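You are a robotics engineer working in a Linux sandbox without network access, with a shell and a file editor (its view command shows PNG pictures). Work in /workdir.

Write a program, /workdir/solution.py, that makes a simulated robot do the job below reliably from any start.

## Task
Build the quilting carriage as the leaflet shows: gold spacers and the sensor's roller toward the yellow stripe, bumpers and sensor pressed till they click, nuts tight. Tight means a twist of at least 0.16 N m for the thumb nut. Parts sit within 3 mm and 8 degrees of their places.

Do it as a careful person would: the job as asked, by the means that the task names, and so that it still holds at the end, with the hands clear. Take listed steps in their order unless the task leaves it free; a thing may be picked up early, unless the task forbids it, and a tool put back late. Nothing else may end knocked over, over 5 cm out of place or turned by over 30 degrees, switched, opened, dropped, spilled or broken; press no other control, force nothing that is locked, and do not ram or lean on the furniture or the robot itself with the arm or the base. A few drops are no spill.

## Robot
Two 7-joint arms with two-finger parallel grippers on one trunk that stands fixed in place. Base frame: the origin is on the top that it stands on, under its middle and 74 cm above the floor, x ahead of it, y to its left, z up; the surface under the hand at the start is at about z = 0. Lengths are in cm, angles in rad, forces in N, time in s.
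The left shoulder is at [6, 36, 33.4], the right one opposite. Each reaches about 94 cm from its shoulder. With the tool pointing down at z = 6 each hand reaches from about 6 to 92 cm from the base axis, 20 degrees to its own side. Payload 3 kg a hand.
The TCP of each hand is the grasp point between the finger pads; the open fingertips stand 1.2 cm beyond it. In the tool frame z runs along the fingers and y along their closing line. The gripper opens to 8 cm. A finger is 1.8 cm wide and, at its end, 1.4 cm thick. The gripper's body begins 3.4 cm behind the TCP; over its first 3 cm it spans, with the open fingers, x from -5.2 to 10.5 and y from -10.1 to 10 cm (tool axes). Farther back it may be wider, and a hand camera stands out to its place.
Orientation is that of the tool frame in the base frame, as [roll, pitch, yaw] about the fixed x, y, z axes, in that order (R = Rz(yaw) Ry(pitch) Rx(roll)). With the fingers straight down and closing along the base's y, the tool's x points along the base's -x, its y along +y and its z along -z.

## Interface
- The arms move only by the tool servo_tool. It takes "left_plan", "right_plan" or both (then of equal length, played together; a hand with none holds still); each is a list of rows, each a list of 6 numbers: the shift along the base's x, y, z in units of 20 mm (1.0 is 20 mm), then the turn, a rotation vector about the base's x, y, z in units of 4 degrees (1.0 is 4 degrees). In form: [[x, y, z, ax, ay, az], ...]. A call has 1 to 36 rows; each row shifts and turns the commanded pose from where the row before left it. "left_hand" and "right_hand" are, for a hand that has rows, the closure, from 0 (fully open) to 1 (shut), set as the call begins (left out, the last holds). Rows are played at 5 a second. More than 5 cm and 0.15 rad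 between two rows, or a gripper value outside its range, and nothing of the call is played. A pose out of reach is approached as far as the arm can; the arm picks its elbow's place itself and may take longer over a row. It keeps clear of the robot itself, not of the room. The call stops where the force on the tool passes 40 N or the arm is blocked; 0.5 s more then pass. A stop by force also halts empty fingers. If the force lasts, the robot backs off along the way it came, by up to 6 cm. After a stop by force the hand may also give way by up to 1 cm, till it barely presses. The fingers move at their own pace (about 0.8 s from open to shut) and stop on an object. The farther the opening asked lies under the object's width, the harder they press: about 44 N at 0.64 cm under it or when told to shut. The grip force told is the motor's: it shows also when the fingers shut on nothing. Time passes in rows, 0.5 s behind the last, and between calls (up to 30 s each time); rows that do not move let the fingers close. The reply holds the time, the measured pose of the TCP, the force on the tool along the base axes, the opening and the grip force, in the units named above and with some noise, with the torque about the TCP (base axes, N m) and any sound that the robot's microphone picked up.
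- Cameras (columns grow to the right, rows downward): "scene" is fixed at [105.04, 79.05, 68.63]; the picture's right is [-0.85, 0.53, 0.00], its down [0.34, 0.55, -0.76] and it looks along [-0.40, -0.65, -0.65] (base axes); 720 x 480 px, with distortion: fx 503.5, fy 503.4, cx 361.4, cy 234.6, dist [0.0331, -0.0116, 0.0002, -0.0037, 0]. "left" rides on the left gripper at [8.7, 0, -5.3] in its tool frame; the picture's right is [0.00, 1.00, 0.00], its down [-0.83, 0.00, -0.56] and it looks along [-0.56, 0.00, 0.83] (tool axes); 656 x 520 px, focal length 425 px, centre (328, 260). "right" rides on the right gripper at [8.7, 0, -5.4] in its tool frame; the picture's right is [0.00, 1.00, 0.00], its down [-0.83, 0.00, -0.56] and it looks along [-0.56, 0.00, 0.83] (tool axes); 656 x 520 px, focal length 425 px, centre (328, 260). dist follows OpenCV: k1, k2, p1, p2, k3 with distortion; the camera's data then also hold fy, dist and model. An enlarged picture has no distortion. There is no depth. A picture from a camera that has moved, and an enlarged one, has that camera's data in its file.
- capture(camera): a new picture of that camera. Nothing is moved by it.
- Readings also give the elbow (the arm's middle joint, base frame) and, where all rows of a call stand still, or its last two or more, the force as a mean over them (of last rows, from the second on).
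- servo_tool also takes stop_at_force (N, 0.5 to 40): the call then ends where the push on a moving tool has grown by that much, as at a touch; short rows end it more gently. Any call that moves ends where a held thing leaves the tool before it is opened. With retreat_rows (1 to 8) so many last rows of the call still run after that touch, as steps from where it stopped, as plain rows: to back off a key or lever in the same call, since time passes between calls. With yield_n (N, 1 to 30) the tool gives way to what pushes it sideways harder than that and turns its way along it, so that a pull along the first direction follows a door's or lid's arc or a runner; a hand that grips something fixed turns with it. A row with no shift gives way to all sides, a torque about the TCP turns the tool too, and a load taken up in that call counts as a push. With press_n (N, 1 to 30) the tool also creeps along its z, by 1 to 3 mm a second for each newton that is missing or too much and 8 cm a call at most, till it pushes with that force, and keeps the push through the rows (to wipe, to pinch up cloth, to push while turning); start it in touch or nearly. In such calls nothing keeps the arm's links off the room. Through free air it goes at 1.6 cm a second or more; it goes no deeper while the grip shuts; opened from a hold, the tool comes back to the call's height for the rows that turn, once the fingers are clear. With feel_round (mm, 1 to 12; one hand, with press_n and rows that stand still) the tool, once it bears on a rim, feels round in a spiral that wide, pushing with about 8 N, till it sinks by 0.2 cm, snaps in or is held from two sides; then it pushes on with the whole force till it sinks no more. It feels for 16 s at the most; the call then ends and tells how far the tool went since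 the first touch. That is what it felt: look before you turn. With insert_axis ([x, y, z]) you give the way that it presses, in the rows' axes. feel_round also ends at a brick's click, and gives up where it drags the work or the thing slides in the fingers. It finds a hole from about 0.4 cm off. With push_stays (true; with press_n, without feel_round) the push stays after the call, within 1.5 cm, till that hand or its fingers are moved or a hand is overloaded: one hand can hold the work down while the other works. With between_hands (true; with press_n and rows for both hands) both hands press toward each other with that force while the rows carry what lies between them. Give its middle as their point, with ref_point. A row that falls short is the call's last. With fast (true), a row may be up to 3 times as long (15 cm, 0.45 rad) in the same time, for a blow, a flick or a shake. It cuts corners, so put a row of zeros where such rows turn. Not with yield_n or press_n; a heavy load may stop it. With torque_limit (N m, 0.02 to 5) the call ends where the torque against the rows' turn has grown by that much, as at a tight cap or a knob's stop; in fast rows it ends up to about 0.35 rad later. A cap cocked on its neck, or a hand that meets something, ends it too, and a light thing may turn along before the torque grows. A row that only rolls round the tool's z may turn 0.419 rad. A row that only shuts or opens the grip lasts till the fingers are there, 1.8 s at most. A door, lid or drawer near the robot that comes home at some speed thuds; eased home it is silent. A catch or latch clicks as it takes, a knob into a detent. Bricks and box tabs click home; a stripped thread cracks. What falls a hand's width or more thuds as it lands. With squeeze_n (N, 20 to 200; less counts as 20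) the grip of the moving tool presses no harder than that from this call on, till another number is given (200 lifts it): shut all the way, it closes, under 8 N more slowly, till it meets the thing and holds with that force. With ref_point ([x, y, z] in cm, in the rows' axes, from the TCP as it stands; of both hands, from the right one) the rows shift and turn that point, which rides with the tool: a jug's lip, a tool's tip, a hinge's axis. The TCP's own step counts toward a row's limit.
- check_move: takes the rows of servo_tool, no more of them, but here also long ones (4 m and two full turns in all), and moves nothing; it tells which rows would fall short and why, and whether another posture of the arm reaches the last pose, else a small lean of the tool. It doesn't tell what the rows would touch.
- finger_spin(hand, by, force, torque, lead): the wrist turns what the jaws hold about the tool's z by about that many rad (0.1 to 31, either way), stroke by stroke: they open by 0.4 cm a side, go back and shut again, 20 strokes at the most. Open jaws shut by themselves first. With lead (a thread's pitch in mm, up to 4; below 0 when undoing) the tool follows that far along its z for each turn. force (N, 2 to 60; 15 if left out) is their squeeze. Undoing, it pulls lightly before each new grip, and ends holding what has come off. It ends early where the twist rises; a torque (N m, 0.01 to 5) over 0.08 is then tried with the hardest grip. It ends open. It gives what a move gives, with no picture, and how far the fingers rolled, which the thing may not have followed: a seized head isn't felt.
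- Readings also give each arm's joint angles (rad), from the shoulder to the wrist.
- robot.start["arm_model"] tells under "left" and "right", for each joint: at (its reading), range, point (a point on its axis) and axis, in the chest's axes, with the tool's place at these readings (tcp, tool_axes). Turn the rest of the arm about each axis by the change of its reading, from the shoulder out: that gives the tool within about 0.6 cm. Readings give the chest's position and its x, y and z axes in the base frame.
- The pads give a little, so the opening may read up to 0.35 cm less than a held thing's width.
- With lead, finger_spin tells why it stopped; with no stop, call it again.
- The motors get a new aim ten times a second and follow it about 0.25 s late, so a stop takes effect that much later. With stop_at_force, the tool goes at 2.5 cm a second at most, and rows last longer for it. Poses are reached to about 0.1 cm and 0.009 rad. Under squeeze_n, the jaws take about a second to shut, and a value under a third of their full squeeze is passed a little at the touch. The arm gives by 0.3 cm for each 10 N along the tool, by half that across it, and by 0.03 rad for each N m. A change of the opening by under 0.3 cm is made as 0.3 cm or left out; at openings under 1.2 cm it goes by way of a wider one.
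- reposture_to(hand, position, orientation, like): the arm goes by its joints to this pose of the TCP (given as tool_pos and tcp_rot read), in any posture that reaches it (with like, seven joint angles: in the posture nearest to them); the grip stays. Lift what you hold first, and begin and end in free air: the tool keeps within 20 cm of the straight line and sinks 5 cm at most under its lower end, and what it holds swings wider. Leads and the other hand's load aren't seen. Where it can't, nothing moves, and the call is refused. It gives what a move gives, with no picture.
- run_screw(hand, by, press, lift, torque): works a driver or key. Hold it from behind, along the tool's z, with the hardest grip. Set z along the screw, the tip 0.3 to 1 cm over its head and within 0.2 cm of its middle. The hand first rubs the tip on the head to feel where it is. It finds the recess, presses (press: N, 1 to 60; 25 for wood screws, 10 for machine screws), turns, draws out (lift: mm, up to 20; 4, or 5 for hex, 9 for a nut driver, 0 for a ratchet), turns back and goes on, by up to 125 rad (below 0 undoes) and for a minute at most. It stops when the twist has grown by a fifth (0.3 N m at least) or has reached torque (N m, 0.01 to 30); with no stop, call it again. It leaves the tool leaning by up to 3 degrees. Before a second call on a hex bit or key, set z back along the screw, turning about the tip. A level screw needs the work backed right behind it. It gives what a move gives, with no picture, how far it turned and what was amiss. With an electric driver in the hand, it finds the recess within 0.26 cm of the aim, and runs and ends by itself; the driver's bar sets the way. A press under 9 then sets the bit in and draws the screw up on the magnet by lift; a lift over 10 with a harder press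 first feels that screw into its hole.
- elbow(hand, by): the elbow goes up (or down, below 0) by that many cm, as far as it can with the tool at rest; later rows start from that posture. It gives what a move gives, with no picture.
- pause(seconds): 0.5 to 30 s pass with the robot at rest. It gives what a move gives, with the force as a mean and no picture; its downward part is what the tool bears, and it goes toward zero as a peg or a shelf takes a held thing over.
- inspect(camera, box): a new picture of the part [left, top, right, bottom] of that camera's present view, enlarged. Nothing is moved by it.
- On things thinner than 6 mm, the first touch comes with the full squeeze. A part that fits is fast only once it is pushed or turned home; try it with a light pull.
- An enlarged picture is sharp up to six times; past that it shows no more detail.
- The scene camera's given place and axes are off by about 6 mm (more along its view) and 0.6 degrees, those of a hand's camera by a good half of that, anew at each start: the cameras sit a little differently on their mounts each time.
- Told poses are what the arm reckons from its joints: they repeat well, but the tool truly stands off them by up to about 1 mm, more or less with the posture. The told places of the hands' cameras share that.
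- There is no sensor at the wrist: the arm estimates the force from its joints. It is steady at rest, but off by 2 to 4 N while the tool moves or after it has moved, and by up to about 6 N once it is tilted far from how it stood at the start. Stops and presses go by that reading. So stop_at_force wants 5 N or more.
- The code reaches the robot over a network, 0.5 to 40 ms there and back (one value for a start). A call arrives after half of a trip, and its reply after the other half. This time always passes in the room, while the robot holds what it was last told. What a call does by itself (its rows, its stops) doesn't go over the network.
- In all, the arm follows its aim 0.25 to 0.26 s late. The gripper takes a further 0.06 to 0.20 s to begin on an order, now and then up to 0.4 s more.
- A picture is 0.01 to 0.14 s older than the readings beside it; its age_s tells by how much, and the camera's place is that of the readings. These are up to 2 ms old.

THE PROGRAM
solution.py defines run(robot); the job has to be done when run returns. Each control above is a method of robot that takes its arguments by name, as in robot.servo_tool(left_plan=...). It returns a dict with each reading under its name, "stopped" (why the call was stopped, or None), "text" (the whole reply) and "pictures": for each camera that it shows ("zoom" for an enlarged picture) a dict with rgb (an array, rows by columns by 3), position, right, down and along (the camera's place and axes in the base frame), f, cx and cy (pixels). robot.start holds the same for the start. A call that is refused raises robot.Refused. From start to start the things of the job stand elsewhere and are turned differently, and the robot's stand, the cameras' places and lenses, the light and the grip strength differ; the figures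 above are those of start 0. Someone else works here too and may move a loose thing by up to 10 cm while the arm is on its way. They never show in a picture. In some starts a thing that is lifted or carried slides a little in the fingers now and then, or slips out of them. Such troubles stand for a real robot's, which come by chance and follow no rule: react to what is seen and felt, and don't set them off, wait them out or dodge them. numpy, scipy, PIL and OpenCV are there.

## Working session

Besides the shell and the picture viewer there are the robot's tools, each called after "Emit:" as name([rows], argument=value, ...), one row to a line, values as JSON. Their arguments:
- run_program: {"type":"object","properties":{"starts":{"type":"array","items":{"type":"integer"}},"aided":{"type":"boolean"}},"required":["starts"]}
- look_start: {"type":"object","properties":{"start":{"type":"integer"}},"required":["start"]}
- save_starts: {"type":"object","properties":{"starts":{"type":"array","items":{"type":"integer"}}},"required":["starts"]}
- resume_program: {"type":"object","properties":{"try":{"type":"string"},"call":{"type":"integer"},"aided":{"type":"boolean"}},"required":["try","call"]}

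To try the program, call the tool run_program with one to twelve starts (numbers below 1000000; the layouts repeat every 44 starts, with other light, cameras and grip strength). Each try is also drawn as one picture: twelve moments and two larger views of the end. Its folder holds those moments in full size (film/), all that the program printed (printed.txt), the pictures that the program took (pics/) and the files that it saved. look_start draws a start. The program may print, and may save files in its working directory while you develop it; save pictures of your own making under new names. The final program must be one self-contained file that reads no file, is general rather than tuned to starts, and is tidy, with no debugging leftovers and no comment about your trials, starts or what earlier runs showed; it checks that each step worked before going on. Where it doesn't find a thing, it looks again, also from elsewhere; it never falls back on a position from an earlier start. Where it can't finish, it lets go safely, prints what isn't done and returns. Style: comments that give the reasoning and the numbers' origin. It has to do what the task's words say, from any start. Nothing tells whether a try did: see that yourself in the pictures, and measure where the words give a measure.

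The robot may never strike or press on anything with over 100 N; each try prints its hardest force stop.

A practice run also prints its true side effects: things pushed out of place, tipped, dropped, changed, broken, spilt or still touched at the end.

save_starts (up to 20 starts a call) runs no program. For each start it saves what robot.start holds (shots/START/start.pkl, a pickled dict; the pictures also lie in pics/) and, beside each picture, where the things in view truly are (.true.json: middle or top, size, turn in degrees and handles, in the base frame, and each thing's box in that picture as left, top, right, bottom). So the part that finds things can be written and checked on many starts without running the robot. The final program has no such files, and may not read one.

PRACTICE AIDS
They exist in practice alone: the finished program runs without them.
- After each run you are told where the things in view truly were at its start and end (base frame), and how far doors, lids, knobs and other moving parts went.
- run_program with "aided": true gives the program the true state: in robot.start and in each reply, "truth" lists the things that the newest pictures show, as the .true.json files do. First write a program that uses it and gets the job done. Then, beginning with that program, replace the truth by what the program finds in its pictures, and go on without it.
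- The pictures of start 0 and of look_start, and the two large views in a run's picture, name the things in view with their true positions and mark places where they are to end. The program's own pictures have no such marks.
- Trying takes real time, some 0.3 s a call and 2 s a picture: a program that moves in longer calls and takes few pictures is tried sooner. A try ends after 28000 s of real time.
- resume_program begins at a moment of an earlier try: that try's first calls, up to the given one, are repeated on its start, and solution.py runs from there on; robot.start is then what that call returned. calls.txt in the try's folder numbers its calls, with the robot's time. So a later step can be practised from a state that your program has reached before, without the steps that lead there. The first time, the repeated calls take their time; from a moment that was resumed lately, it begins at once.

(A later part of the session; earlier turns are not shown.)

```bash
cd /workdir && cat src/e_arm.py src/f_world.py
```

```text
# ---------------------------------------------------------------- the arms

CAMERA_AT = np.array([8.7, 0, -5.3])         # the hand camera in the tool frame
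CAMERA_LOOKS = np.array([-0.562, 0, 0.827])
TIP = 1.3                                    # the fingertips touch down this far beyond the TCP
FULL_GAP = 8.0


class Trouble(Exception):
    """A step went wrong in a way that looking again and trying anew may mend."""


class Missing(Trouble):
    """A thing is not where it was believed to be."""


class Stance:
    """A tool pose with the closing line level.

    At yaw 0 the camera is on the robot's side of the hand and looks ahead. `lean` tips the hand
    about the closing line; above 0 it lifts the camera.
    """

    def __init__(self, p, yaw, lean=0.0):
        self.p, self.yaw, self.lean = np.array(p, float), float(yaw), float(lean)
        self.R = turn_z(yaw) @ spin([0, np.radians(lean), 0]) @ np.diag([-1.0, 1, -1])

    @property
    def pose(self):
        return Pose(self.p, self.R)

    def shifted(self, by):
        return Stance(self.p + by, self.yaw, self.lean)

    def at_height(self, z):
        return Stance([self.p[0], self.p[1], z], self.yaw, self.lean)

    def toward(self, other, share):
        return Stance(self.p + share * (other.p - self.p), self.yaw + share * (other.yaw - self.yaw),
                      self.lean + share * (other.lean - self.lean))

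    @staticmethod
    def placing(in_tool, point, yaw, lean=0.0):
        """The stance that brings a point of the tool frame to a point of the world."""
        return Stance(point - Stance(point, yaw, lean).R @ in_tool, yaw, lean)


def steps_along(stances, shift=3.0, turn=7.0):
    """Cuts a path into steps; the defaults stay under a row's limits of 5 cm and 0.15 rad."""
    steps = []
    for a, b in zip(stances, stances[1:]):
        need = max(np.linalg.norm(b.p - a.p) / shift, np.hypot(b.yaw - a.yaw, b.lean - a.lean) / turn)
        n = int(np.ceil(need - 1e-6))
        steps += [a.toward(b, (k + 1) / n) for k in range(n)]
    return steps


def rows_through(poses):
    """servo_tool rows (20 mm and 4 degrees a unit) from each pose to the next."""
    return [[*map(float, (b.p - a.p) / 2), *map(float, Rotation.from_matrix(b.R @ a.R.T).as_rotvec(degrees=True) / 4)]
            for a, b in zip(poses, poses[1:])]


class Arm:
    def __init__(self, robot, side):
        self.robot, self.side = robot, side
        self.sign = 1 if side == "left" else -1
        self.shoulder = np.array(robot.start["chest position"]) + robot.start["arm_model"][side]["point"][0]
        self.correction = Pose()     # from the camera's told pose to its true one
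        self.bias = np.zeros(3)      # from the told position to the true one
        self.read(robot.start)
        self.aim = self.stance = None    # where the next rows start from, and the stance last asked for
        self.take_stock()
        self.wide = robot.start["pictures"].get(side) or robot.capture(camera=side)["pictures"][side]
        self.mount = self.pose.inverse() @ View(self.wide).told
        self.mat = None              # the mat's colour in this camera, for close pictures that show none of it
        self.opening = self.gap
        self.parked = self.holding = False
        self.sounds = ""             # heard since this was last cleared

    def read(self, reply):
        self.reply = reply
        turned = Rotation.from_euler("xyz", reply[self.side + "_tcp_rot"]).as_matrix()
        self.pose = Pose(reply[self.side + "_tool_pos"] + self.bias, turned)
        self.gap = reply[self.side + "_finger_gap"]
        self.joints, self.elbow = reply[self.side + "_joint angles"], reply[self.side + "_elbow"]

    def middle_yaw(self, p):
        """The yaw in the middle of the last joint's range: 45 degrees inward of the arm."""
        return bearing(p - self.shoulder) - 45 * self.sign

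    def unwound(self, p, yaw):
        """The same yaw, as the last joint gets there."""
        return self.middle_yaw(p) + wrap(yaw - self.middle_yaw(p))

    def wrist(self, stance):
        """The wrist's centre: 20.7 cm up the tool and 8.8 cm off its axis (arm_model), toward the shoulder."""
        z = stance.R[:, 2]
        on_axis = stance.p - 20.7 * z
        back = self.shoulder - on_axis
        return on_axis + 8.8 * unit(back - (back @ z) * z)

    def links(self, stance):
        """Points from the wrist to the elbow (the fifth) and up the upper arm; the links are 39.3 and 32.7 cm long.

        The last point is the forearm's end, which holds the wrist from the right.
        """
        wrist = self.wrist(stance)
        span = np.linalg.norm(self.shoulder - wrist)
        back = (self.shoulder - wrist) / span
        cosine = np.clip((39.3 ** 2 + span ** 2 - 32.7 ** 2) / (2 * 39.3 * span), -1, 1)
        elbow = wrist + 39.3 * (cosine * back + np.sqrt(1 - cosine ** 2) * unit(UP - back[2] * back))
        right = unit(np.cross(back, stance.R[:, 2]))
        return np.vstack([np.linspace(wrist, elbow, 5), np.linspace(elbow, self.shoulder, 5)[1:-1], wrist + 7.5 * right])

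    @property
    def sag(self):
        """How far the elbow is under the top of its circle, where `links` takes it to be."""
        return self.links(self.stance)[4, 2] - self.elbow[2]

    def lift_elbow(self):
        self.read(self.robot.elbow(hand=self.side, by=float(self.sag)))
        self.aim = self.pose
        log("ELBOW", self.side, self.sag, self.joints)

    def reposture(self, stance):
        """Goes to a stance by the joints, with the third and fifth at 0, which puts the elbow on top. Tells if it could."""
        out = np.radians(bearing(stance.p - self.shoulder))
        like = np.array([-self.sign * out, 0.1, 0, 2.0, 0, 1.1, self.sign * (np.radians(stance.yaw) - out)])
        try:
            self.read(self.robot.reposture_to(hand=self.side, position=(stance.p - self.bias).tolist(), like=like.tolist(),
                                              orientation=Rotation.from_matrix(stance.R).as_euler("xyz").tolist()))
        except self.robot.Refused:
            return False
        self.take_stock()
        log("UNWIND", self.side, self.sag, self.joints, self.reply["time_s"])
        return True

    def slack(self, stance):
        """How far (cm) a stance is from the ends of the arm's reach; 10 degrees of the last joint count as 1 cm."""
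        stretch = np.linalg.norm(self.wrist(stance) - self.shoulder)    # the links fold from 20 to 71.9 cm
        twist = stance.yaw - self.middle_yaw(stance.p)                  # the joint turns 164 degrees either way
        swing = bearing(stance.p - self.shoulder)                       # from behind its foot the arm finds no way back
        # check_move keeps the hand's axis about 12 cm from its own foot, 20 from the other and 13 from the mast.
        keep_off = min(flat_distance(point, centre) - radius for point in (stance.p, stance.pose(-20 * UP))
                       for centre, radius in ((self.shoulder, 12), (self.shoulder * [1, -1, 1], 20), ((0, 0), 13)))
        return min(71.0 - stretch, stretch - 21.0, (152 - abs(twist)) / 10, (125 - abs(swing)) / 10, keep_off)

    def can_follow(self, stances):
        """Asks the robot whether the arm gets through these stances from where it is."""
        steps = steps_along([self.stance] + stances, shift=15, turn=45)
        if not steps:
            return True
        try:
            reply = self.robot.check_move(**{self.side + "_plan": rows_through([self.aim] + [s.pose for s in steps])})
        except self.robot.Refused:
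            return False
        return "would fall short" not in reply["text"]

    def play(self, poses, opening=None, **options):
        """One servo_tool call through these poses."""
        if opening is not None:
            self.opening, self.holding = opening, False
            options[self.side + "_hand"] = float(np.clip(1 - opening / FULL_GAP, 0, 1))
        self.parked = False
        rows = rows_through([self.aim] + poses)
        self.read(self.robot.servo_tool(**{self.side + "_plan": rows}, **options))
        self.aim = poses[-1]
        self.sounds += str(self.reply.get("heard", ""))
        log("  ", self.side[0], len(rows), {k: v for k, v in options.items() if "hand" not in k} or "", self.pose.p.round(2), "miss", (self.pose.p - self.aim.p).round(2), "gap", self.gap, "q3", round(self.joints[2], 1), "sag", round(self.links(Stance(self.pose.p, bearing(self.pose.R[:, 1]) - 90, np.degrees(np.arcsin(-self.pose.axis @ heading(bearing(self.pose.R[:, 1]) - 90)))))[4, 2] - self.elbow[2]), (self.reply["stopped"] or "")[:75], self.reply.get("heard", ""))
        if self.holding and (self.gap < 0.8 or "left the tool" in (self.reply["stopped"] or "")):    # no part is that thin
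            self.holding = False
            self.take_stock()
            raise Missing("a part slipped out of the fingers")

    def take_stock(self):
        """Takes the measured pose for the commanded one, after a call that ended where the robot chose."""
        yaw = bearing(self.pose.R[:, 1]) - 90
        lean = np.degrees(np.arcsin(-self.pose.axis @ heading(yaw)))
        self.aim, self.stance = self.pose, Stance(self.pose.p, self.unwound(self.pose.p, yaw), lean)

    def move(self, stances, opening=None, shift=3.0, turn=7.0):
        """Goes through free air. Rows are relative, so each move starts from the measured pose."""
        steps, second_try = steps_along([self.stance] + stances, shift, turn) + stances[-1:], False
        while steps:
            batch, steps = steps[:36], steps[36:]
            self.play([s.pose for s in batch], opening)
            short = np.linalg.norm(self.pose.p - self.aim.p)
            self.aim, self.stance = self.pose, batch[-1]
            if self.reply["stopped"] or short > 0.5:
                self.take_stock()
                if self.reply["stopped"] or second_try or short > 2.5:
                    raise Trouble(f"the {self.side} arm fell short: {self.reply['stopped'] or 'out of reach'}")
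                steps, second_try = steps_along([self.stance, batch[-1]], shift, turn) + steps, True

    def approach(self, goal, heights):
        """Comes down over a stance in stages.

        The joints stick by about 1 mm, on the side that they came from. While they keep turning
        the same way that lag stays the same, and each stage takes out what the last one left.
        """
        for height in heights:
            self.move([goal.shifted(height * UP)], shift=1.2)

    def feel(self, goal, force=6.0, step=0.4):
        """Goes straight to a stance but stops at a touch; short steps touch gently. Tells whether it touched."""
        start = self.stance
        steps = steps_along([start, goal], max(step, np.linalg.norm(goal.p - start.p) / 35))
        self.play([s.pose for s in steps] + [goal.pose], stop_at_force=force)
        self.stance = goal
        if self.reply["stopped"]:
            self.take_stock()
            self.stance = Stance(self.pose.p, goal.yaw, goal.lean)
        return bool(self.reply["stopped"])

    def set_fingers(self, opening):
        """A row that only works the fingers lasts till they are there."""
        self.play([self.aim], opening)

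    def lift_off(self, opening):
        self.set_fingers(opening)
        self.move([self.stance.shifted(1.5 * UP)], shift=0.5)
        self.move([self.stance.shifted(3.5 * UP)])

    def spin(self, by, torque):
        """Turns a nut down its thread by so many rad. Gives how far the fingers went and whether it bore the torque."""
        self.read(self.robot.finger_spin(hand=self.side, by=by, lead=10 * PITCH, torque=torque))
        self.take_stock()
        log("spin", by, torque, self.pose.p, round(self.stance.yaw), self.gap, self.reply["fingers rolled"], self.reply["strokes"], self.reply["stopped"], self.reply["time_s"], round(time.time() - T0))
        return self.reply["fingers rolled"], "torque asked for" in self.reply["text"]

    def look(self, point=None, half=None):
        """A picture; with a point, enlarged to `half` cm round it."""
        if point is None:
            picture = self.robot.capture(camera=self.side)["pictures"][self.side]
        else:
            wide = self.wide
            size = np.array(wide["rgb"].shape[1::-1], float)
            c = (self.pose @ self.mount).local(point)
            middle = np.array([wide["cx"], wide["cy"]]) + wide["f"] * c[:2] / c[2]
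            box = size * np.clip(2 * half * wide["f"] / c[2] / size[1], 1 / 6, 0.95)    # sharp up to six times
            corner = np.clip(middle - box / 2, 0, size - box)
            picture = self.robot.inspect(camera=self.side, box=[int(v) for v in (*corner, *(corner + box))])["pictures"]["zoom"]
        return View({**picture, "position": picture["position"] + self.bias}, self.correction, self.pose, self.gap,
                    None if point is None else self.mat)


# ---------------------------------------------------------------- what is on the table

def box_points(x, y, z, step):
    """Points on a box's faces, no more than `step` apart."""
    axes = [np.linspace(a, b, int(np.ceil((b - a) / step)) + 1) for a, b in (x, y, z)]
    grid = np.stack(np.meshgrid(*axes, indexing="ij"), -1).reshape(-1, 3)
    return grid[((grid == grid.min(0)) | (grid == grid.max(0))).any(1)]


# A finger is 1.8 cm wide, 1.4 cm thick at the end and thicker farther back.
FINGER = np.vstack([box_points((-0.9, 0.9), (0, 1.4), (-1.0, TIP - 0.03), 0.6),
                    box_points((-1.1, 1.1), (0.7, 2.6), (-3.4, -1.6), 1.1)])


def finger_points(gap):
    """Both fingers in the tool frame."""
    finger = FINGER + [0, gap / 2, 0]
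    return np.vstack([finger, finger * [1, -1, 1]])


# The hand's underside, found by leaning it and lowering it till it touched: body, back, camera, wrist.
HAND_POINTS = np.vstack([box_points((-3.2, 3.2), (-10.2, 10.2), (-3.4, -3.4), 1.3),
                         box_points((-5.3, -5.3), (-10.2, 10.2), (-9, -4.4), 1.6),
                         box_points((3.2, 3.2), (-10.2, 10.2), (-9, -5), 2.1),
                         box_points((4.6, 9.8), (-4, 4), (-5.0, -5.0), 1.35),
                         box_points((10.6, 10.6), (-4, 4), (-9, -6), 1.6),
                         np.c_[regular(5.6, 12), np.full(12, -12)], np.c_[regular(5.6, 12), np.full(12, -18)]])
LINK_RADII = np.array([6.5, 6.5, 7, 8, 9, 8, 7.5, 7, 5.5])    # round Arm.links; the elbow is the thickest

# The leaflet is an A3 sheet that leans back at 60 degrees; its frame lies in the middle of its lower edge.
LEAFLET_HALF, LEAFLET_TOP, LEAFLET_DEPTH, LEAFLET_FOOT = 21.0, 26.0, 15.0, 19.0
LEAFLET_FACE = np.array([np.sin(np.pi / 3), 0, np.cos(np.pi / 3)])


class Slab:
    """A board or the plate."""

    def __init__(self, pose, half, top):
        self.pose, self.half, self.top = pose, np.array(half), top

    def outside(self, points):
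        """How far points lie outside its outline; below 0 inside."""
        over = np.abs((np.asarray(points)[..., :2] - self.pose.p[:2]) @ self.pose.R[:2, :2]) - self.half
        return np.linalg.norm(np.maximum(over, 0), axis=-1) + np.minimum(over.max(-1), 0)


class Part:
    """A loose part: first only a spot of its colour, later a measured pose."""

    def __init__(self, kind, pose, score=1.0, doubtful=False, located=False):
        self.kind, self.pose, self.score = kind, pose, score
        self.doubtful, self.located = doubtful, located

    @property
    def level(self):
        return self.located and self.pose.tilt < 4

    @property
    def mountable(self):
        """Whether it can go onto the plate from how it lies."""
        return self.located and self.pose.tilt < (SENSOR_RESTS + 10 if self.kind is SENSOR else 4)

    def posts(self):
        """Upright cylinders (x, y, radius, top) that cover it."""
        kind, pose = self.kind, self.pose
        if not self.located:
            return [[*pose.p[:2], kind.radius + 0.3, pose.p[2] + kind.above + 0.6]]
        hull = pose(kind.shape.hull)
        if kind is SENSOR:
            return [[*pose(at)[:2], r, hull[:, 2].max()] for at, r in (([0, -1, 0], 1.9), ([0, 1, 0], 1.9), ([2.6, 0, 0], 1.1))]
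        return [[*pose.p[:2], np.linalg.norm(hull[:, :2] - pose.p[:2], axis=1).max(), hull[:, 2].max()]]


class World:
    def __init__(self, plate):
        self.plate = Slab(plate, PLATE_HALF, PLATE_TOP)
        self.boards = []                            # the holder board and the tray
        self.leaflet = plate @ Pose([-15, 0, 0])    # nearer than it can stand, till it has been seen
        self.parts = []                             # loose ones
        self.fitted = []                            # those on the plate
        self.bumps = []                             # posts for unknown things that the fingers have met
        self.chart = self.bare = self.cloth = None  # maps of the open mat and of the quilt

    @property
    def slabs(self):
        return self.boards + [self.plate]

    def on_plate(self, xy, z):
        return self.plate.pose([*xy, z])

    def move_plate(self, pose):
        for part in self.fitted:
            part.pose = pose @ self.plate.pose.inverse() @ part.pose
        self.plate.pose = pose

    def floors_near(self, point, reach, kind):
        """The levels that the lowest point of a part within `reach` of a point may rest on."""
        outside = [(slab.outside(point), slab.top) for slab in self.slabs]
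        levels = {top for distance, top in outside if distance < reach}
        if all(distance > -reach for distance, _ in outside):
            levels.add(0.0)
        if kind is WASHER and any(flat_distance(point, peg) < reach for peg in self.pegs()):
            levels.add(PEG_TOP)
        levels |= {part.pose.p[2] + part.kind.face for part in self.fitted if flat_distance(point, part.pose.p) < part.kind.radius + reach - kind.radius}
        if kind is NUT and any(flat_distance(point, self.on_plate(at, 0)) < reach for at in STUDS):
            levels.add(STUD_TOP - NUT_START)
        if kind.shoulder < kind.below:    # its stem or pegs may stand in holes
            levels |= {top + kind.shoulder - kind.below for top in levels if top >= PLATE_TOP}
        return sorted(levels)

    def stripe(self):
        """The corners of the plate's yellow stripe and 2.5 mm round it, in short pieces."""
        x0, x1, y0, y1 = STRIPE
        return [self.plate.pose(np.c_[rectangle(x0 - 0.25, x1 + 0.25, y - 0.25, y + 2.25), [PLATE_TOP] * 4]) for y in np.linspace(y0, y1 - 2, 12)]

    def pegs(self):
        return [self.boards[0].pose([*at, PEG_TOP]) for at in PEGS] if self.boards else []

    def posts(self, ignore=()):
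        studs = [[*self.on_plate(at, 0)[:2], 0.45, STUD_TOP] for at in STUDS]
        pegs = [[*peg[:2], 0.65, PEG_TOP + 0.3] for peg in self.pegs() if all(flat_distance(peg, part.pose.p) > 1 for part in ignore)]
        parts = [part for part in self.parts + self.fitted if part not in ignore and not part.doubtful]
        return np.array(studs + pegs + self.bumps + [post for part in parts for post in part.posts()])

    def leaflet_sheet(self):
        """The corners of the leaflet's sheet, in tiles."""
        slope = np.array([-LEAFLET_DEPTH, 0, LEAFLET_TOP])
        return [self.leaflet([(a + i) / 4 * slope + [0, (b + j) / 3 * LEAFLET_HALF, 0] for i in (0, 1) for j in (0, 1)])
                for a in range(4) for b in range(-3, 3)]

    def leaflet_room(self, points):
        q = self.leaflet.local(points)
        return np.maximum.reduce([q @ LEAFLET_FACE, np.abs(q[..., 1]) - LEAFLET_HALF,
                                  q[..., 2] - LEAFLET_TOP, -LEAFLET_FOOT - q[..., 0]])

    def room(self, points, posts, side=0.15):
        """The least room that points (..., n, 3) have over or beside the things on the table.

        Things count as solid down to the table, so room here means room all the way up too.
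        `side` is the doubt about where their sides are.
        """
        z = points[..., 2]
        room = self.leaflet_room(points) - 0.8
        for slab in self.slabs:
            room = np.minimum(room, np.maximum(slab.outside(points) - side, z - slab.top))
        low, high = points.reshape(-1, 3).min(0), points.reshape(-1, 3).max(0)
        for x, y, r, top in posts:
            if top > low[2] - 2 and low[0] - r - 2 < x < high[0] + r + 2 and low[1] - r - 2 < y < high[1] + r + 2:
                beside = np.hypot(points[..., 0] - x, points[..., 1] - y) - r - side
                room = np.minimum(room, np.maximum(beside, z - top - 0.1))
        return room.min(-1)

    def hand_room(self, arm, stance, posts):
        """The room round the hand's body, the camera and the arm."""
        hand, links = stance.pose(HAND_POINTS), arm.links(stance)
        if self.cloth is not None:
            cells = np.clip(self.chart.cell(hand), 0, np.array(self.cloth.shape) - 1)
            hand[:, 2] -= 1.0 * self.cloth[cells[:, 0], cells[:, 1]]    # the quilt is under 1 cm thick
        return min(self.room(hand, posts, side=0.7), hand[:, 2].min(),
                   (self.leaflet_room(links) - LINK_RADII).min(), links[0, 2] - LINK_RADII[0] - 3)

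    def route(self, arm, goal, carried=()):
        """Stances that take the hand to a goal: up, across and down, as low as is clear. None if there are none."""
        start, posts = arm.stance, self.posts(ignore=carried)
        fingers = np.vstack([finger_points(arm.gap), box_points((-2.4, 2.4), (-2.4, 2.4), (0, 2.3), 1.2)[:None if carried else 0]])

        def margin(stance):
            """The room beyond what travel wants: 1 cm round the hand and 0.5 cm round the fingers."""
            return min(arm.slack(stance) + 0.3, self.hand_room(arm, stance, posts) - min(1.0, stance.p[2] / 10),
                       self.room(stance.pose(fingers), posts) - 0.5)

        # At 9 cm a held part clears the finished stacks, which are 5.8 cm high.
        near = flat_distance(start.p, goal.p) < 3 and np.hypot(goal.yaw - start.yaw, goal.lean - start.lean) < 25
        for height in (0, 9, 14, 20, 28, 36)[0 if near else 1:]:
            a, b = start.at_height(max(start.p[2], height)), goal.at_height(max(goal.p[2], height))
            if arm.slack(b) < -0.3:
                break
            # Beside the leaflet the ends of the way are tight at any height; the rest need not be roomier than they.
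            needed = max(-0.9, min(0, margin(a) - 0.05, margin(b) - 0.05)) if height > 9 else 0
            middle = a.toward(b, 0.5)
            out, ahead = unit((middle.p - arm.shoulder) * [1, 1, 0]), 10 * self.leaflet.R[:, 0]
            for way in ([], [middle.shifted(14 * out)], [middle.shifted(-8 * out)],
                        [a.shifted(ahead)], [b.shifted(ahead)], [a.shifted(ahead), b.shifted(ahead)]):
                path = [a] + way + [b]
                if all(margin(step) > needed for step in steps_along(path, 2.5, 15)[:-1]) and arm.can_follow(path + [goal]):
                    return path + [goal]
        return None
```

```bash
cd /workdir && cat src/g_survey.py src/h_locate.py
```

```text
# ---------------------------------------------------------------- finding things in wide pictures

def table_chart(world, per_cm):
    """A chart of the working area, which reaches about 27 cm ahead of the plate and 58 cm to its sides."""
    corners = world.plate.pose(np.c_[rectangle(-32, 28, -60, 58), np.zeros(4)])
    return Chart(corners.min(0), corners.max(0), per_cm)


def find_board(views, world, shape, half, top, side):
    """The wooden board on one side (+1 or -1) of the plate."""
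    chart = table_chart(world, 2)
    maps = material_maps(views, chart, top, ("wood", "mat"))
    patches = [((-half[0], half[0], -half[1], half[1]), "wood", 1)]
    patches += surround(*half, 1.5, "wood", -0.7) + surround(*half, 1.5, "mat", 0.3)
    allowed = side * world.plate.pose.local(chart.points(0))[..., 1] > PLATE_HALF[1]
    score, pose = find_pattern(chart, maps, patches, world.plate.pose.yaw + np.arange(-44, 45, 2), allowed)
    if score < 0.6:
        raise Trouble("a parts board is not to be seen")
    pose = fit_pose(views, shape, pose, (1, 1, 0.01, 0.01, 0.01, 3), reaches=(0.6, 0.5, 0.4, 0.3, 0.2, 0.15, 0.1))
    return Slab(pose, half, top)


def find_leaflet(views, world):
    """The leaflet's lower edge: paper behind it, and mat before it and at both ends."""
    chart = table_chart(world, 2)
    maps = material_maps(views, chart, 0, ("pale", "ground"))
    h = LEAFLET_HALF
    patches = [((-1.2, 0, -h, h), "pale", 1), ((-1.2, 0, -h, h), "ground", -1), ((0, 1.2, -h, h), "ground", 1),
               ((-1.2, 0, h, h + 3), "ground", 0.15), ((-1.2, 0, -h - 3, -h), "ground", 0.15)]
    behind = world.plate.pose.local(chart.points(0))
    allowed = (behind[..., 0] < -PLATE_HALF[0]) & (np.abs(behind[..., 1]) < 20)
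    score, pose = find_pattern(chart, maps, patches, world.plate.pose.yaw + np.arange(-30, 30.1), allowed)
    log("leaflet", round(score, 2), pose.p, round(pose.yaw, 1))
    return pose if score > 1.0 else world.leaflet


def disc(per_cm, outer, inner=-1.0):
    """An averaging kernel over a disc or a ring."""
    n = int(outer * per_cm) + 1
    r = np.hypot(*np.mgrid[-n:n + 1, -n:n + 1]) / per_cm
    kernel = ((r <= outer) & (r > inner)).astype(np.float32)
    return kernel / kernel.sum()


def find_spots(views, world):
    """For each colour, the places where a patch of it has a part's size: (score, point), the best first."""
    chart = table_chart(world, 5)
    radii = {"azure": 1.6, "crimson": 0.95, "gold": 1.0, "steel": 0.95, "white": 2.3, "purple": 1.2}
    levels, scores = (0.7, 1.4, 2.1), {colour: [] for colour in radii}

    def mean(image, *ring):
        return cv2.filter2D(image, -1, disc(chart.per_cm, *ring), borderType=cv2.BORDER_CONSTANT)

    known = world.stripe() + world.leaflet_sheet() + [part.pose(part.kind.shape.hull * 1.15) for part in world.fitted]
    known += [world.on_plate(at, 0) + box_points((-0.6, 0.6), (-0.6, 0.6), (3.7, STUD_TOP + 0.1), 2) for at in STUDS]
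    for view in views:
        view.masked = view.silhouette(known)
    on_plate = world.plate.outside(chart.xy) < 0.1
    free = world.leaflet_room(chart.points(0)) > 0.3
    for z in levels:
        maps = material_maps(views, chart, z, (*radii, "ground"))
        for colour, r in radii.items():
            own = maps[colour] * free
            ground = mean(np.maximum(maps["ground"], on_plate), r + 1.6, r + 0.6)
            score = mean(own, r) - 1.5 * mean(own, r + 1.2, r + 0.5)
            scores[colour].append(score * np.clip(ground / 0.5, 0, 1) * free)
    spots = {}
    for colour, r in radii.items():
        stack = np.array(scores[colour])
        best = stack.max(0)
        peaks = (best >= cv2.dilate(best, (disc(chart.per_cm, 1.5 * r) > 0).astype(np.uint8))) & (best > 0.1)
        found = sorted(((best[i, j], chart.point((i, j), levels[stack[:, i, j].argmax()])) for i, j in np.argwhere(peaks)),
                       key=lambda spot: -spot[0])
        spots[colour] = [spot for k, spot in enumerate(found) if all(flat_distance(spot[1], p) > r for _, p in found[:k])]
    return spots


def find_parts(views, world):
    """The loose parts: of each kind as many as are not yet fitted, and a few doubtful ones to fall back on."""
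    spots, parts = find_spots(views, world), []
    loose = {kind: kind.count - sum(part.kind is kind for part in world.fitted) for kind in KINDS}
    for kind in KINDS:
        own, wanted = spots[kind.colour], loose[kind]
        if kind.colour == "steel":
            # Steel on a peg is a washer. Elsewhere it is rather a round spacer, unless it is the rim of a wheel.
            wheels = [point for score, point in spots["white"] if score > 0.6]
            pegged = [min(flat_distance(point, peg) for peg in world.pegs()) < 1.2 for _, point in own]
            own = [(score * (0.5 if kind is WASHER and loose[ROUND] and not on_peg else 1), point) for (score, point), on_peg in zip(own, pegged)
                   if (kind is WASHER or not on_peg) and all(flat_distance(point, wheel) > 2.6 for wheel in wheels)]
            own.sort(key=lambda spot: -spot[0])
        for rank, (score, point) in enumerate(own[:wanted + 2] if wanted else []):
            parts.append(Part(kind, Pose(point), score, doubtful=rank >= wanted))
    return parts


def bare_mat(views, chart):
    """How far each place of a chart is from the mat's end, or from where it was not seen. Parts are bridged over."""
    mat = (cv2.blur(material_maps(views, chart, 0, ("mat",))["mat"], (3, 3)) > 0.5).astype(np.uint8)
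    mat = cv2.morphologyEx(np.pad(mat, 10), cv2.MORPH_CLOSE, (disc(chart.per_cm, 3.5) > 0).astype(np.uint8))
    return cv2.distanceTransform(mat, cv2.DIST_L2, 3)[10:-10, 10:-10] / chart.per_cm


def cloth_map(views, chart):
    """Where the quilt lies: yellow that is far wider than a spacer or the stripe."""
    yellow = (material_maps(views, chart, 0, ("yellow",))["yellow"] > 0.5).astype(np.uint8)
    kernel = (disc(chart.per_cm, 2.5) > 0).astype(np.uint8)
    return cv2.dilate(cv2.erode(yellow, kernel), kernel, iterations=2)
# ---------------------------------------------------------------- locating a part in close pictures

class EdgeSearch:
    """Slides outlines over a picture, to get within the 3 mm from which `fit_pose` finds its way."""

    SCALE = 16    # px to the cm; attitudes 15 degrees apart move an edge by up to 2 px at this scale

    def __init__(self, view, near, reach):
        self.view, self.zoom, self.span = view, self.SCALE / view.scale(near), int(reach * self.SCALE)
        small = cv2.resize(view.smooth, None, fx=self.zoom, fy=self.zoom, interpolation=cv2.INTER_AREA)
        small = cv2.GaussianBlur(small, (0, 0), 0.5)
        dx, dy = (cv2.Sobel(small, -1, k, 1 - k) / 8 / (small.mean(2, keepdims=True) + 20) for k in (1, 0))
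        xx, xy, yy = (dx * dx).sum(2), (dx * dy).sum(2), (dy * dy).sum(2)
        strength, direction = np.clip((np.sqrt(xx + yy) - 0.03) / 0.12, 0, 1), np.arctan2(2 * xy, xx - yy) / 2
        # The edges are sorted into eight directions. What lies far outside the picture falls on the empty margin.
        self.margin = 2 * self.span + 1
        self.channels = [np.pad(cv2.GaussianBlur(strength * np.cos(direction - k * np.pi / 8) ** 8, (0, 0), 0.7), self.margin)
                         for k in range(8)]
        # A board's edge is stronger than dull steel's, so where the ground is known, a part's middle should not be on it.
        filled = np.zeros_like(strength) if view.ground is None else cv2.resize(1 - view.ground.astype(np.float32), strength.shape[::-1])
        self.filled = np.pad(cv2.GaussianBlur(filled, (0, 0), 0.4 * self.SCALE), self.margin)

    def slide(self, shape, pose):
        """The best level shift of a pose: (score, pose)."""
        view, span, size = self.view, self.span, 2 * self.span + 1
        edges = shape.outline(pose.local(view.camera.p), every=2)
        uv, middle = view.project(pose(edges[:, :3])), view.project(pose.p)
        along = view.project(pose(edges[:, :3] + 0.01 * edges[:, 3:6])) - uv
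        bins = np.round(np.arctan2(-along[:, 0], along[:, 1]) / np.pi * 8).astype(int) % 8
        cells = np.round((np.vstack([uv, middle]) + 0.5) * self.zoom - 0.5).astype(int) + self.margin - span
        cells = np.clip(cells, 0, np.array(self.filled.shape[::-1]) - size)
        terms = zip(cells, [self.channels[k] for k in bins] + [self.filled], np.r_[edges[:, 6] / edges[:, 6].sum(), 0.3])
        score = sum(weight * channel[v:v + size, u:u + size] for (u, v), channel, weight in terms)
        shift = (np.array(np.unravel_index(score.argmax(), score.shape))[::-1] - span) / self.zoom
        return score.max(), Pose(view.on_level(middle + shift, pose.p[2]), pose.R)


def best_fit(view, shape, starts, play, **options):
    """The best of the fits from several starting poses: (support, pose)."""
    fits = [fit_pose([view], shape, start, play, **options) for start in starts]
    return max(((edge_support([view], shape, fit), fit) for fit in fits), key=lambda item: item[0])


def search(view, kind, near, floor, reach):
    """For each tilt of the kind, the poses near a point whose outlines match the picture best."""
    edges, found = EdgeSearch(view, near, reach), []
    for tilt, R in kind.attitudes():
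        score, pose = edges.slide(kind.shape, Pose(view.on_level(view.project(near), floor + kind.shape.lowest(R)), R))
        found.append((score, tilt, pose))
    found.sort(key=lambda item: -item[0])
    best = []
    for score, tilt, pose in found:
        rivals = [other.axis for t, other in best if t == tilt]
        rivals += [-axis for axis in rivals if kind.two_sided]
        if score > 0.6 * found[0][0] and len(rivals) < 3 + 2 * kind.two_sided and all(angle_between(pose.axis, axis) > 25 for axis in rivals):
            best.append((tilt, pose))
    return [pose for rank, (tilt, pose) in enumerate(best) if rank < 12 or tilt == 0]


def coverage(views, shape, pose):
    """How well the silhouette covers what is not mat, wood or plate, and leaves ground round it: -1 to 1."""
    scores = []
    for view in views:
        ground, mask = view.ground, view.silhouette([pose(corners) for corners in shape.corners])
        rim = (cv2.distanceTransform(1 - mask, cv2.DIST_L2, 3) < 0.3 * view.scale(pose.p)) & (mask == 0)
        if rim.any() and mask.any():
            hollow = ground[mask > 0].mean()    # up to 0.5 for steel, which mirrors the mat
            scores.append(ground[rim].mean() - hollow if hollow < 0.75 else -1.0)
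    return np.mean(scores) if scores else 0.0


def refine(views, kind, pose, floor):
    """Fits a rough pose that rests on a floor, level if it nearly is. Gives (score, pose)."""
    view = views[-1]
    pose = Pose(view.on_level(view.project(pose.p), floor + kind.shape.lowest(pose.R)), pose.R)
    level = min(pose.tilt, 180 - pose.tilt) < 0.5
    pose = fit_pose(views, kind.shape, pose, (0.3, 0.3, 0.3, *([0.01 if level else 10] * 2), 10), floor)
    # Most parts lie level, so that attitude gets the benefit of the doubt.
    return edge_support(views, kind.shape, pose) + 0.5 * coverage(views, kind.shape, pose) + 0.04 * level, pose


def locate(views, kind, near, world, reach=1.6, earlier=None):
    """The best pose of a part near a point: (score, pose). The last view is searched, all are fitted."""
    colours = Colours(views[-1].smooth, views[-1].mat)
    views[-1].ground = colours.ground
    if world.plate.outside(near) < reach + kind.radius:
        views[-1].ground = colours.ground | colours.black | (colours.yellow & (views[-1].silhouette(world.stripe()) > 0))
        if kind is NUT:    # it may lie on or beside a wheel
            views[-1].ground |= colours.white
    floors = world.floors_near(near, reach + kind.radius, kind)
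    middle = min(floors, key=lambda floor: abs(floor + kind.below - near[2]))
    poses = search(views[-1], kind, near, middle, reach) + ([] if earlier is None else [earlier])
    fits = [refine(views, kind, pose, floor) for pose in poses for floor in world.floors_near(pose.p, kind.radius, kind)]
    score, pose = max(fits, key=lambda fit: fit[0])
    if kind.two_sided and pose.tilt > 90:
        pose = pose @ Pose(R=np.diag([1.0, -1, -1]))
    return score, pose
```

```bash
cd /workdir && cat src/i_plan.py
```

```text
# ---------------------------------------------------------------- planning grips and places

LEANS = (-33, -25, -15, 0, 15, 30, 42, 51)    # beyond these the camera or the hand's back meets the table
OVER_FLOOR = 0.16          # under the fingertips; the arm's height is good to about 1 mm
DEEPEST = 1.0              # a part's middle may lie this far beyond the TCP and still be on the pads
FLAT_DEPTH = TIP + 0.05    # a washer that lies flat is planned for from here; the fingertips then feel for the floor
SETTLES = 20               # let go within this of level, a part falls level; the first to topple is a nut, at about 35
# How far beyond the TCP a level part is held: the fingertips must clear what it is to be seated on.
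DEPTHS = {SENSOR: 0.62, BUMPER: 0.58, GOLD: 0.86, ROUND: 0.86, WHEEL: 0.66, WASHER: 0.9, NUT: 0.6}
STEM_TIP = np.array([0, 0, -BUMPER.below])


class Grip:
    """A way to hold a part: the stance, the opening to come down with, and the part's pose in the tool frame.

    A rough grip is not square to the part, which turns as the fingers close. It serves to get a part into the open.
    """

    def __init__(self, arm, part, stance, width, opening, room, rough):
        self.arm, self.part, self.stance = arm, part, stance
        self.width, self.opening, self.room, self.rough = width, opening, room, rough
        self.origin = part.pose
        self.held = stance.pose.inverse() @ part.pose

    def pitch(self, lean=0.0):
        """How far the part's axis tips toward the heading when the hand leans by `lean`."""
        axis = Stance(UP, 0, lean).R @ self.held.axis
        pitch = np.degrees(np.arctan2(axis[0], axis[2]))
        return wrap(2 * pitch) / 2 if self.part.kind.two_sided else pitch

    def tilt(self, lean=0.0):
        tilt = Pose(R=Stance(UP, 0, lean).R @ self.held.R).tilt
        return min(tilt, 180 - tilt) if self.part.kind.two_sided else tilt


class Landing:
    """Where a held part is to be let go: the stance, the part's pose once it has settled, and perhaps a hole."""

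    def __init__(self, stance, rest, hole=None):
        self.stance, self.rest, self.hole = stance, rest, hole


class Slot:
    """A place for a part: its seat on the plate, and the stud's tip or the holes by which it is sighted."""

    def __init__(self, kind, at, seat):
        self.kind, self.at, self.seat = kind, at, seat
        self.on_stud = kind not in (SENSOR, BUMPER)
        self.entry = STUD_TOP if self.on_stud else PLATE_TOP
        self.mark = {SENSOR: holes_shape(0.34, SENSOR_HOLES), BUMPER: holes_shape(0.44), WASHER: STACK, NUT: STACK}.get(kind, STUD)

    def pose(self, world):
        return world.plate.pose @ Pose([*self.at, self.seat + self.kind.shoulder])

    def __str__(self):
        return f"{self.kind.name} at ({self.at[0]:g}, {self.at[1]:g}) on the plate"


def leaflet_order():
    """The leaflet's steps. Each seat is the top of the part below: 1.2, 1.6 and 0.3 cm thick."""
    slots = [Slot(SENSOR, (0, 0), PLATE_TOP)] + [Slot(BUMPER, at, PLATE_TOP) for at in BUMPER_HOLES]
    slots += [Slot(GOLD if at[0] > 0 else ROUND, at, PLATE_TOP) for at in STUDS]
    return slots + [Slot(kind, at, seat) for kind, seat in ((WHEEL, 2.2), (WASHER, 3.8), (NUT, 4.15)) for at in STUDS]


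def stance_room(world, arm, stance, gaps, posts):
    """The least room round the fingers (at each gap) and the hand; below 0 if the stance won't do."""
    if arm.slack(stance) < 0.3:
        return -1.0
    fingers = stance.pose(np.vstack([finger_points(gap) for gap in gaps]))
    room = world.room(fingers, posts, side=0.1)
    return room if room < 0 else min(room, world.hand_room(arm, stance, posts) - 0.15)


def tip_drop(lean):
    """How far the lowest corner of a finger lies under the TCP."""
    return TIP * np.cos(np.radians(lean)) + 0.9 * abs(np.sin(np.radians(lean)))


def square_lines(part):
    """(yaw, width, point between the pads) for each line along which the fingers close squarely on a part."""
    kind, pose = part.kind, part.pose
    if kind is SENSOR:    # by its ends, or by its faces if it stands on an end
        side, width = (pose.R[:, 1], kind.width) if abs(pose.R[2, 1]) < 0.5 else (pose.axis, 1.7)
        return [(bearing(side) + turn, width, pose.p) for turn in (-90, 90)]
    if min(pose.tilt, 180 - pose.tilt) < 5:
        return [(pose.yaw + turn, kind.width, pose.p) for turn in range(0, 360, kind.period or 15)]
    yaw = bearing(pose.axis)
    # A bumper is taken high on its head, so that leaning fingers clear the board when it is stood up.
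    lines = [(yaw + turn, 2 * kind.radius, pose(0.4 * UP * (kind is BUMPER))) for turn in (0, 180)]
    if abs(pose.tilt - 90) < 10:    # on its side, it can also be taken by its ends
        lines += [(yaw + turn, kind.above + kind.below, pose((kind.above - kind.below) / 2 * UP)) for turn in (90, -90)]
    return lines


def rough_lines(part):
    """The same for any direction, and also a little off the part's middle."""
    lines = []
    for yaw, aside in itertools.product(range(0, 360, 15), (0, -0.4, 0.4)):
        across = (part.kind.shape.hull @ part.pose.R.T) @ heading(yaw + 90)
        middle = part.pose.p + (across.max() + across.min()) / 2 * heading(yaw + 90) + aside * heading(yaw)
        lines.append((yaw, np.ptp(across), middle))
    return lines


def grips(world, part, arms, leans=LEANS, rough=False):
    """All grips on a part that leave room round the hand, each as deep as the things round it allow."""
    kind, posts, found = part.kind, world.posts(ignore=[part]), []
    for arm, (yaw, width, middle), lean in itertools.product(arms, (rough_lines if rough else square_lines)(part), leans):
        # A leaning finger reaches lowest with one corner, so the part is taken toward that corner.
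        # The sensor stands high enough without that, and has to be pressed in its middle.
        aside = 0 if kind is SENSOR else -0.55 * np.clip(lean / 20, -1, 1)
        for depth in sorted({DEPTHS[kind], 0.75, 0.88, DEEPEST}) + [FLAT_DEPTH] * (kind is WASHER and lean == 0):
            stance = Stance.placing(np.array([aside, 0, depth]), middle, yaw, lean)
            stance.yaw = arm.unwound(stance.p, yaw)
            if depth < DEPTHS[kind] or stance.p[2] - tip_drop(lean) < OVER_FLOOR - 0.03:
                continue
            rooms = [(stance_room(world, arm, stance, (width, width + play), posts), width + play) for play in (1.2, 0.6)]
            room, opening = rooms[0] if rooms[0][0] > min(0.15, rooms[1][0] - 0.01) else rooms[1]
            if room > 0.1:
                found.append(Grip(arm, part, stance, width, opening, room, rough))
                break
    return found


def finger_room(world, grip):
    """How far (cm, up to 1.5) the open fingers stay from other parts and from studs."""
    fingers = grip.stance.pose(finger_points(grip.opening))
    posts = world.posts(ignore=[grip.part])
    beside = np.hypot(fingers[:, None, 0] - posts[:, 0], fingers[:, None, 1] - posts[:, 1]) - posts[:, 2]
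    return min(1.5, np.maximum(beside, fingers[:, None, 2] - posts[:, 3]).min())


def effort(arm, stance):
    """A small cost for far turning, for changing arms and for the ends of the reach."""
    slack = arm.slack(stance)
    return abs(stance.yaw - arm.stance.yaw) / 400 + 0.2 * arm.parked + 0.3 * max(0, 2.5 - slack) + 0.04 * max(0, 8 - slack)


def lean_cost(lean):
    return (lean / (33 if lean < 0 else 51)) ** 4


def grip_cost(world, grip):
    """Deep, upright and central grips with room to spare are the best."""
    return effort(grip.arm, grip.stance) + lean_cost(grip.stance.lean) + 3 * (grip.held.p[2] - DEPTHS[grip.part.kind]) \
        - 0.5 * finger_room(world, grip) - 2 * min(grip.room, 0.15) + 0.4 * (grip.opening - grip.width < 1) \
        + grip.rough * (abs(grip.held.p[0]) + grip.width / 2)


def stances_over(world, grip, point, leans, yaws, in_part=(0, 0, 0)):
    """(stance, room) for each way to bring a point of the held part to a point of the world."""
    posts, arm, found = world.posts(ignore=[grip.part]), grip.arm, []
    for yaw, lean in itertools.product(yaws, leans):
        stance = Stance.placing(grip.held(in_part), point, yaw, lean)
        stance.yaw = arm.unwound(stance.p, yaw)
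        found.append((stance, stance_room(world, arm, stance, (grip.width + 0.9,), posts)))
    return [(stance, room) for stance, room in found if room > 0.08]


def release_height(grip, slot):
    """The TCP's height for letting go. The fingertips stop 1.5 mm over the seat, so a washer falls the last of the way."""
    return max(slot.seat + slot.kind.shoulder + grip.held.p[2] + 0.03, slot.seat + TIP + 0.15)


def mounting_stance(world, grip, slot):
    """The best stance for seating a held part, or None."""
    arm, seated = grip.arm, slot.pose(world)
    if slot.kind is SENSOR:
        yaws = [seated.yaw - Pose(R=Stance(UP, 0).R @ grip.held.R).yaw]
    else:
        yaws = grip.stance.yaw + np.arange(0, 360, 15)
    # Tried a little high, since the fingers do come close to the plate and to the parts below.
    raised = release_height(grip, slot) + 0.2 - (seated.p[2] + grip.held.p[2])
    options = [(stance, room) for stance, room in stances_over(world, grip, seated.p + raised * UP, (0,), yaws)
               if arm.slack(stance.at_height(10)) > 0.3]

    def cost(option):
        stance, room = option
        twist = stance.yaw - arm.middle_yaw(stance.p)
        # A nut is to get a long first stroke, clockwise.
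        return abs(stance.yaw - grip.stance.yaw) / 400 - min(room, 0.4) + (abs(twist - 70) / 100 if slot.kind is NUT else abs(twist) / 600)

    return min(options, key=cost)[0] if options else None


def mounting_plans(world, part, slot, arms):
    """Grips along a part's axis by which it goes onto the plate; they have no landing."""
    point = slot.pose(world).p
    arms = [arm for arm in arms if arm.slack(Stance(point + UP, arm.middle_yaw(point))) > 0]
    leans = (0,) if part.level else (part.pose.tilt, -part.pose.tilt)
    for grip in sorted(grips(world, part, arms, leans), key=lambda grip: grip_cost(world, grip)):
        deep = grip.held.p[2] < DEPTHS[part.kind] + 0.2 or part.kind is WASHER
        if deep and grip.tilt() < 5 and mounting_stance(world, grip, slot):
            yield grip, None


def hole_landing(world, grip):
    """Stands a held bumper in a spare hole of the holder board. The stem's play lets it right itself from 20 degrees."""
    options = []
    for at in HOLDER_HOLES:
        hole = world.boards[0].pose([*at, HOLDER_TOP])
        others = world.posts(ignore=[grip.part])
        if (np.hypot(*(others[:, :2] - hole[:2]).T) - others[:, 2]).min() < 1.5:
            continue
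        leans = [lean for lean in range(-38, 40, 4) if grip.tilt(lean) < 16]
        for stance, room in stances_over(world, grip, hole - 0.4 * UP, leans, range(0, 360, 15), STEM_TIP):
            cost = grip.tilt(stance.lean) / 15 - 2 * min(room, 0.6) + effort(grip.arm, stance)
            options.append((cost, len(options), Landing(stance, Pose(hole + BUMPER.shoulder * UP), hole)))
    return min(options)[2] if options else None


def standing_plans(world, part, arms):
    """Ways to stand a lying bumper up: taken with the hand leaning far one way, put in with it leaning the other."""
    leans = [lean for lean in (51, 46, 41, 30, 15) if part.pose.tilt - lean < 52]
    steep = [grip for grip in grips(world, part, arms, leans) if grip.tilt(-38) < 16 or grip.tilt(0) < 40]
    for grip in sorted(steep, key=lambda grip: grip.tilt(-33) / 15 - 2 * min(grip.room, 0.3) + effort(grip.arm, grip.stance)):
        landing = hole_landing(world, grip)
        if landing:
            yield grip, landing


def free_spots(world, part, arm, lean):
    """Flat, bare places on the mat or the tray within an arm's reach: the roomiest and handiest first, 5 cm apart."""
    points = world.chart.points(0)[::4, ::4].reshape(-1, 3)
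    on_tray = -world.boards[1].outside(points)
    on_mat = np.minimum.reduce([world.bare[::4, ::4].ravel() - 2] + [slab.outside(points) for slab in world.slabs])
    points[on_tray > 0, 2] = TRAY_TOP
    posts = world.posts(ignore=[part])
    others = (np.hypot(points[:, None, 0] - posts[:, 0], points[:, None, 1] - posts[:, 1]) - posts[:, 2]).min(1)
    radius = np.minimum.reduce([np.maximum(on_tray, on_mat), others, world.leaflet_room(points) - 4])
    merit = np.minimum(radius, 6.5) - 0.05 * flat_distance(points.T, world.plate.pose.p) - 0.02 * flat_distance(points.T, part.pose.p)
    spots = []
    for k in np.argsort(-merit):
        point = points[k]
        if radius[k] > part.kind.radius + 2 and len(spots) < 14 and all(flat_distance(point, other) > 5 for other in spots + [part.pose.p]) \
                and any(arm.slack(Stance(point + 5 * UP, arm.middle_yaw(point) + turn, lean)) > 2 for turn in (-135, -45, 45, 135)):
            spots.append(point)
    return spots


def flat_landings(world, grip, lean):
    """Ways to lay a held part in a free place with the hand at a lean."""
    kind, arm = grip.part.kind, grip.arm
    R = Stance(UP, 0, lean).R
    height = max(kind.shape.lowest(R @ grip.held.R) + 0.05, tip_drop(lean) + OVER_FLOOR + (R @ grip.held.p)[2])
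    for point in free_spots(world, grip.part, arm, lean):
        options = stances_over(world, grip, point + height * UP, (lean,), range(0, 360, 30))
        options.sort(key=lambda option: abs(option[0].yaw - grip.stance.yaw) / 400 - 3 * min(option[1], 0.3))
        # Once a round part lies level its yaw is of no account.
        for stance, _ in options[:1 if grip.tilt(lean) < SETTLES and not kind.period else None]:
            rest = stance.R @ grip.held.R
            if grip.tilt(lean) < SETTLES:
                rest = turn_z(Pose(R=rest).yaw) @ spin([0, np.radians(SENSOR_RESTS if kind is SENSOR else 0), 0])
            if arm.slack(stance.shifted(5 * UP)) > 0.5:
                yield Landing(stance, Pose(point + kind.shape.lowest(rest) * UP, rest))


def relaying_plans(world, part, arms, suits, rough=False):
    """Ways to lay a part in a free place, turned toward level as far as two leans of the hand allow."""
    options = []
    for grip in grips(world, part, arms, (-25, 0, 20, 40) if rough else LEANS, rough):
        cost = grip_cost(world, grip)
        for lean in [grip.stance.lean] + ([] if rough else list(range(-34, 52, 5))):
            left = grip.tilt(lean)
            # A bumper does not stand without a hole, so it is laid on its side.
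            unrest = abs(left - 90) / 15 if part.kind is BUMPER else left / 15 if left < SETTLES else 6 + left / 30
            options.append((cost + lean_cost(lean) + unrest, len(options), grip, lean))
    tried = set()
    for _, _, grip, lean in sorted(options):
        way = (grip.arm.side, round(lean / 15), round(grip.stance.yaw / 90) if part.level else round(grip.pitch(lean) / 30))
        if way not in tried and len(tried) < 12:
            tried.add(way)
            for landing in itertools.islice(flat_landings(world, grip, lean), 60):
                if rough or suits(landing.rest):
                    yield grip, landing
                    break


def plans(world, part, slot, arms):
    """(grip, landing) pairs that bring a part nearer to its slot, the best first. No slot: just out of the way."""
    def next_plans():
        if part.mountable:
            return mounting_plans(world, part, slot, arms)
        return standing_plans(world, part, arms if part.kind is BUMPER else [])

    def suits(rest):
        """Whether the next step could be made from there, with room to spare."""
        actual, part.pose = part.pose, rest
        try:
            return not (part.mountable or part.kind is BUMPER) or any(grip.room > 0.15 for grip, _ in itertools.islice(next_plans(), 3))
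        finally:
            part.pose = actual

    if slot is not None:
        yield from next_plans()
        yield from relaying_plans(world, part, arms, suits)
    yield from relaying_plans(world, part, arms, lambda rest: True)
    yield from relaying_plans(world, part, arms, None, rough=True)
```

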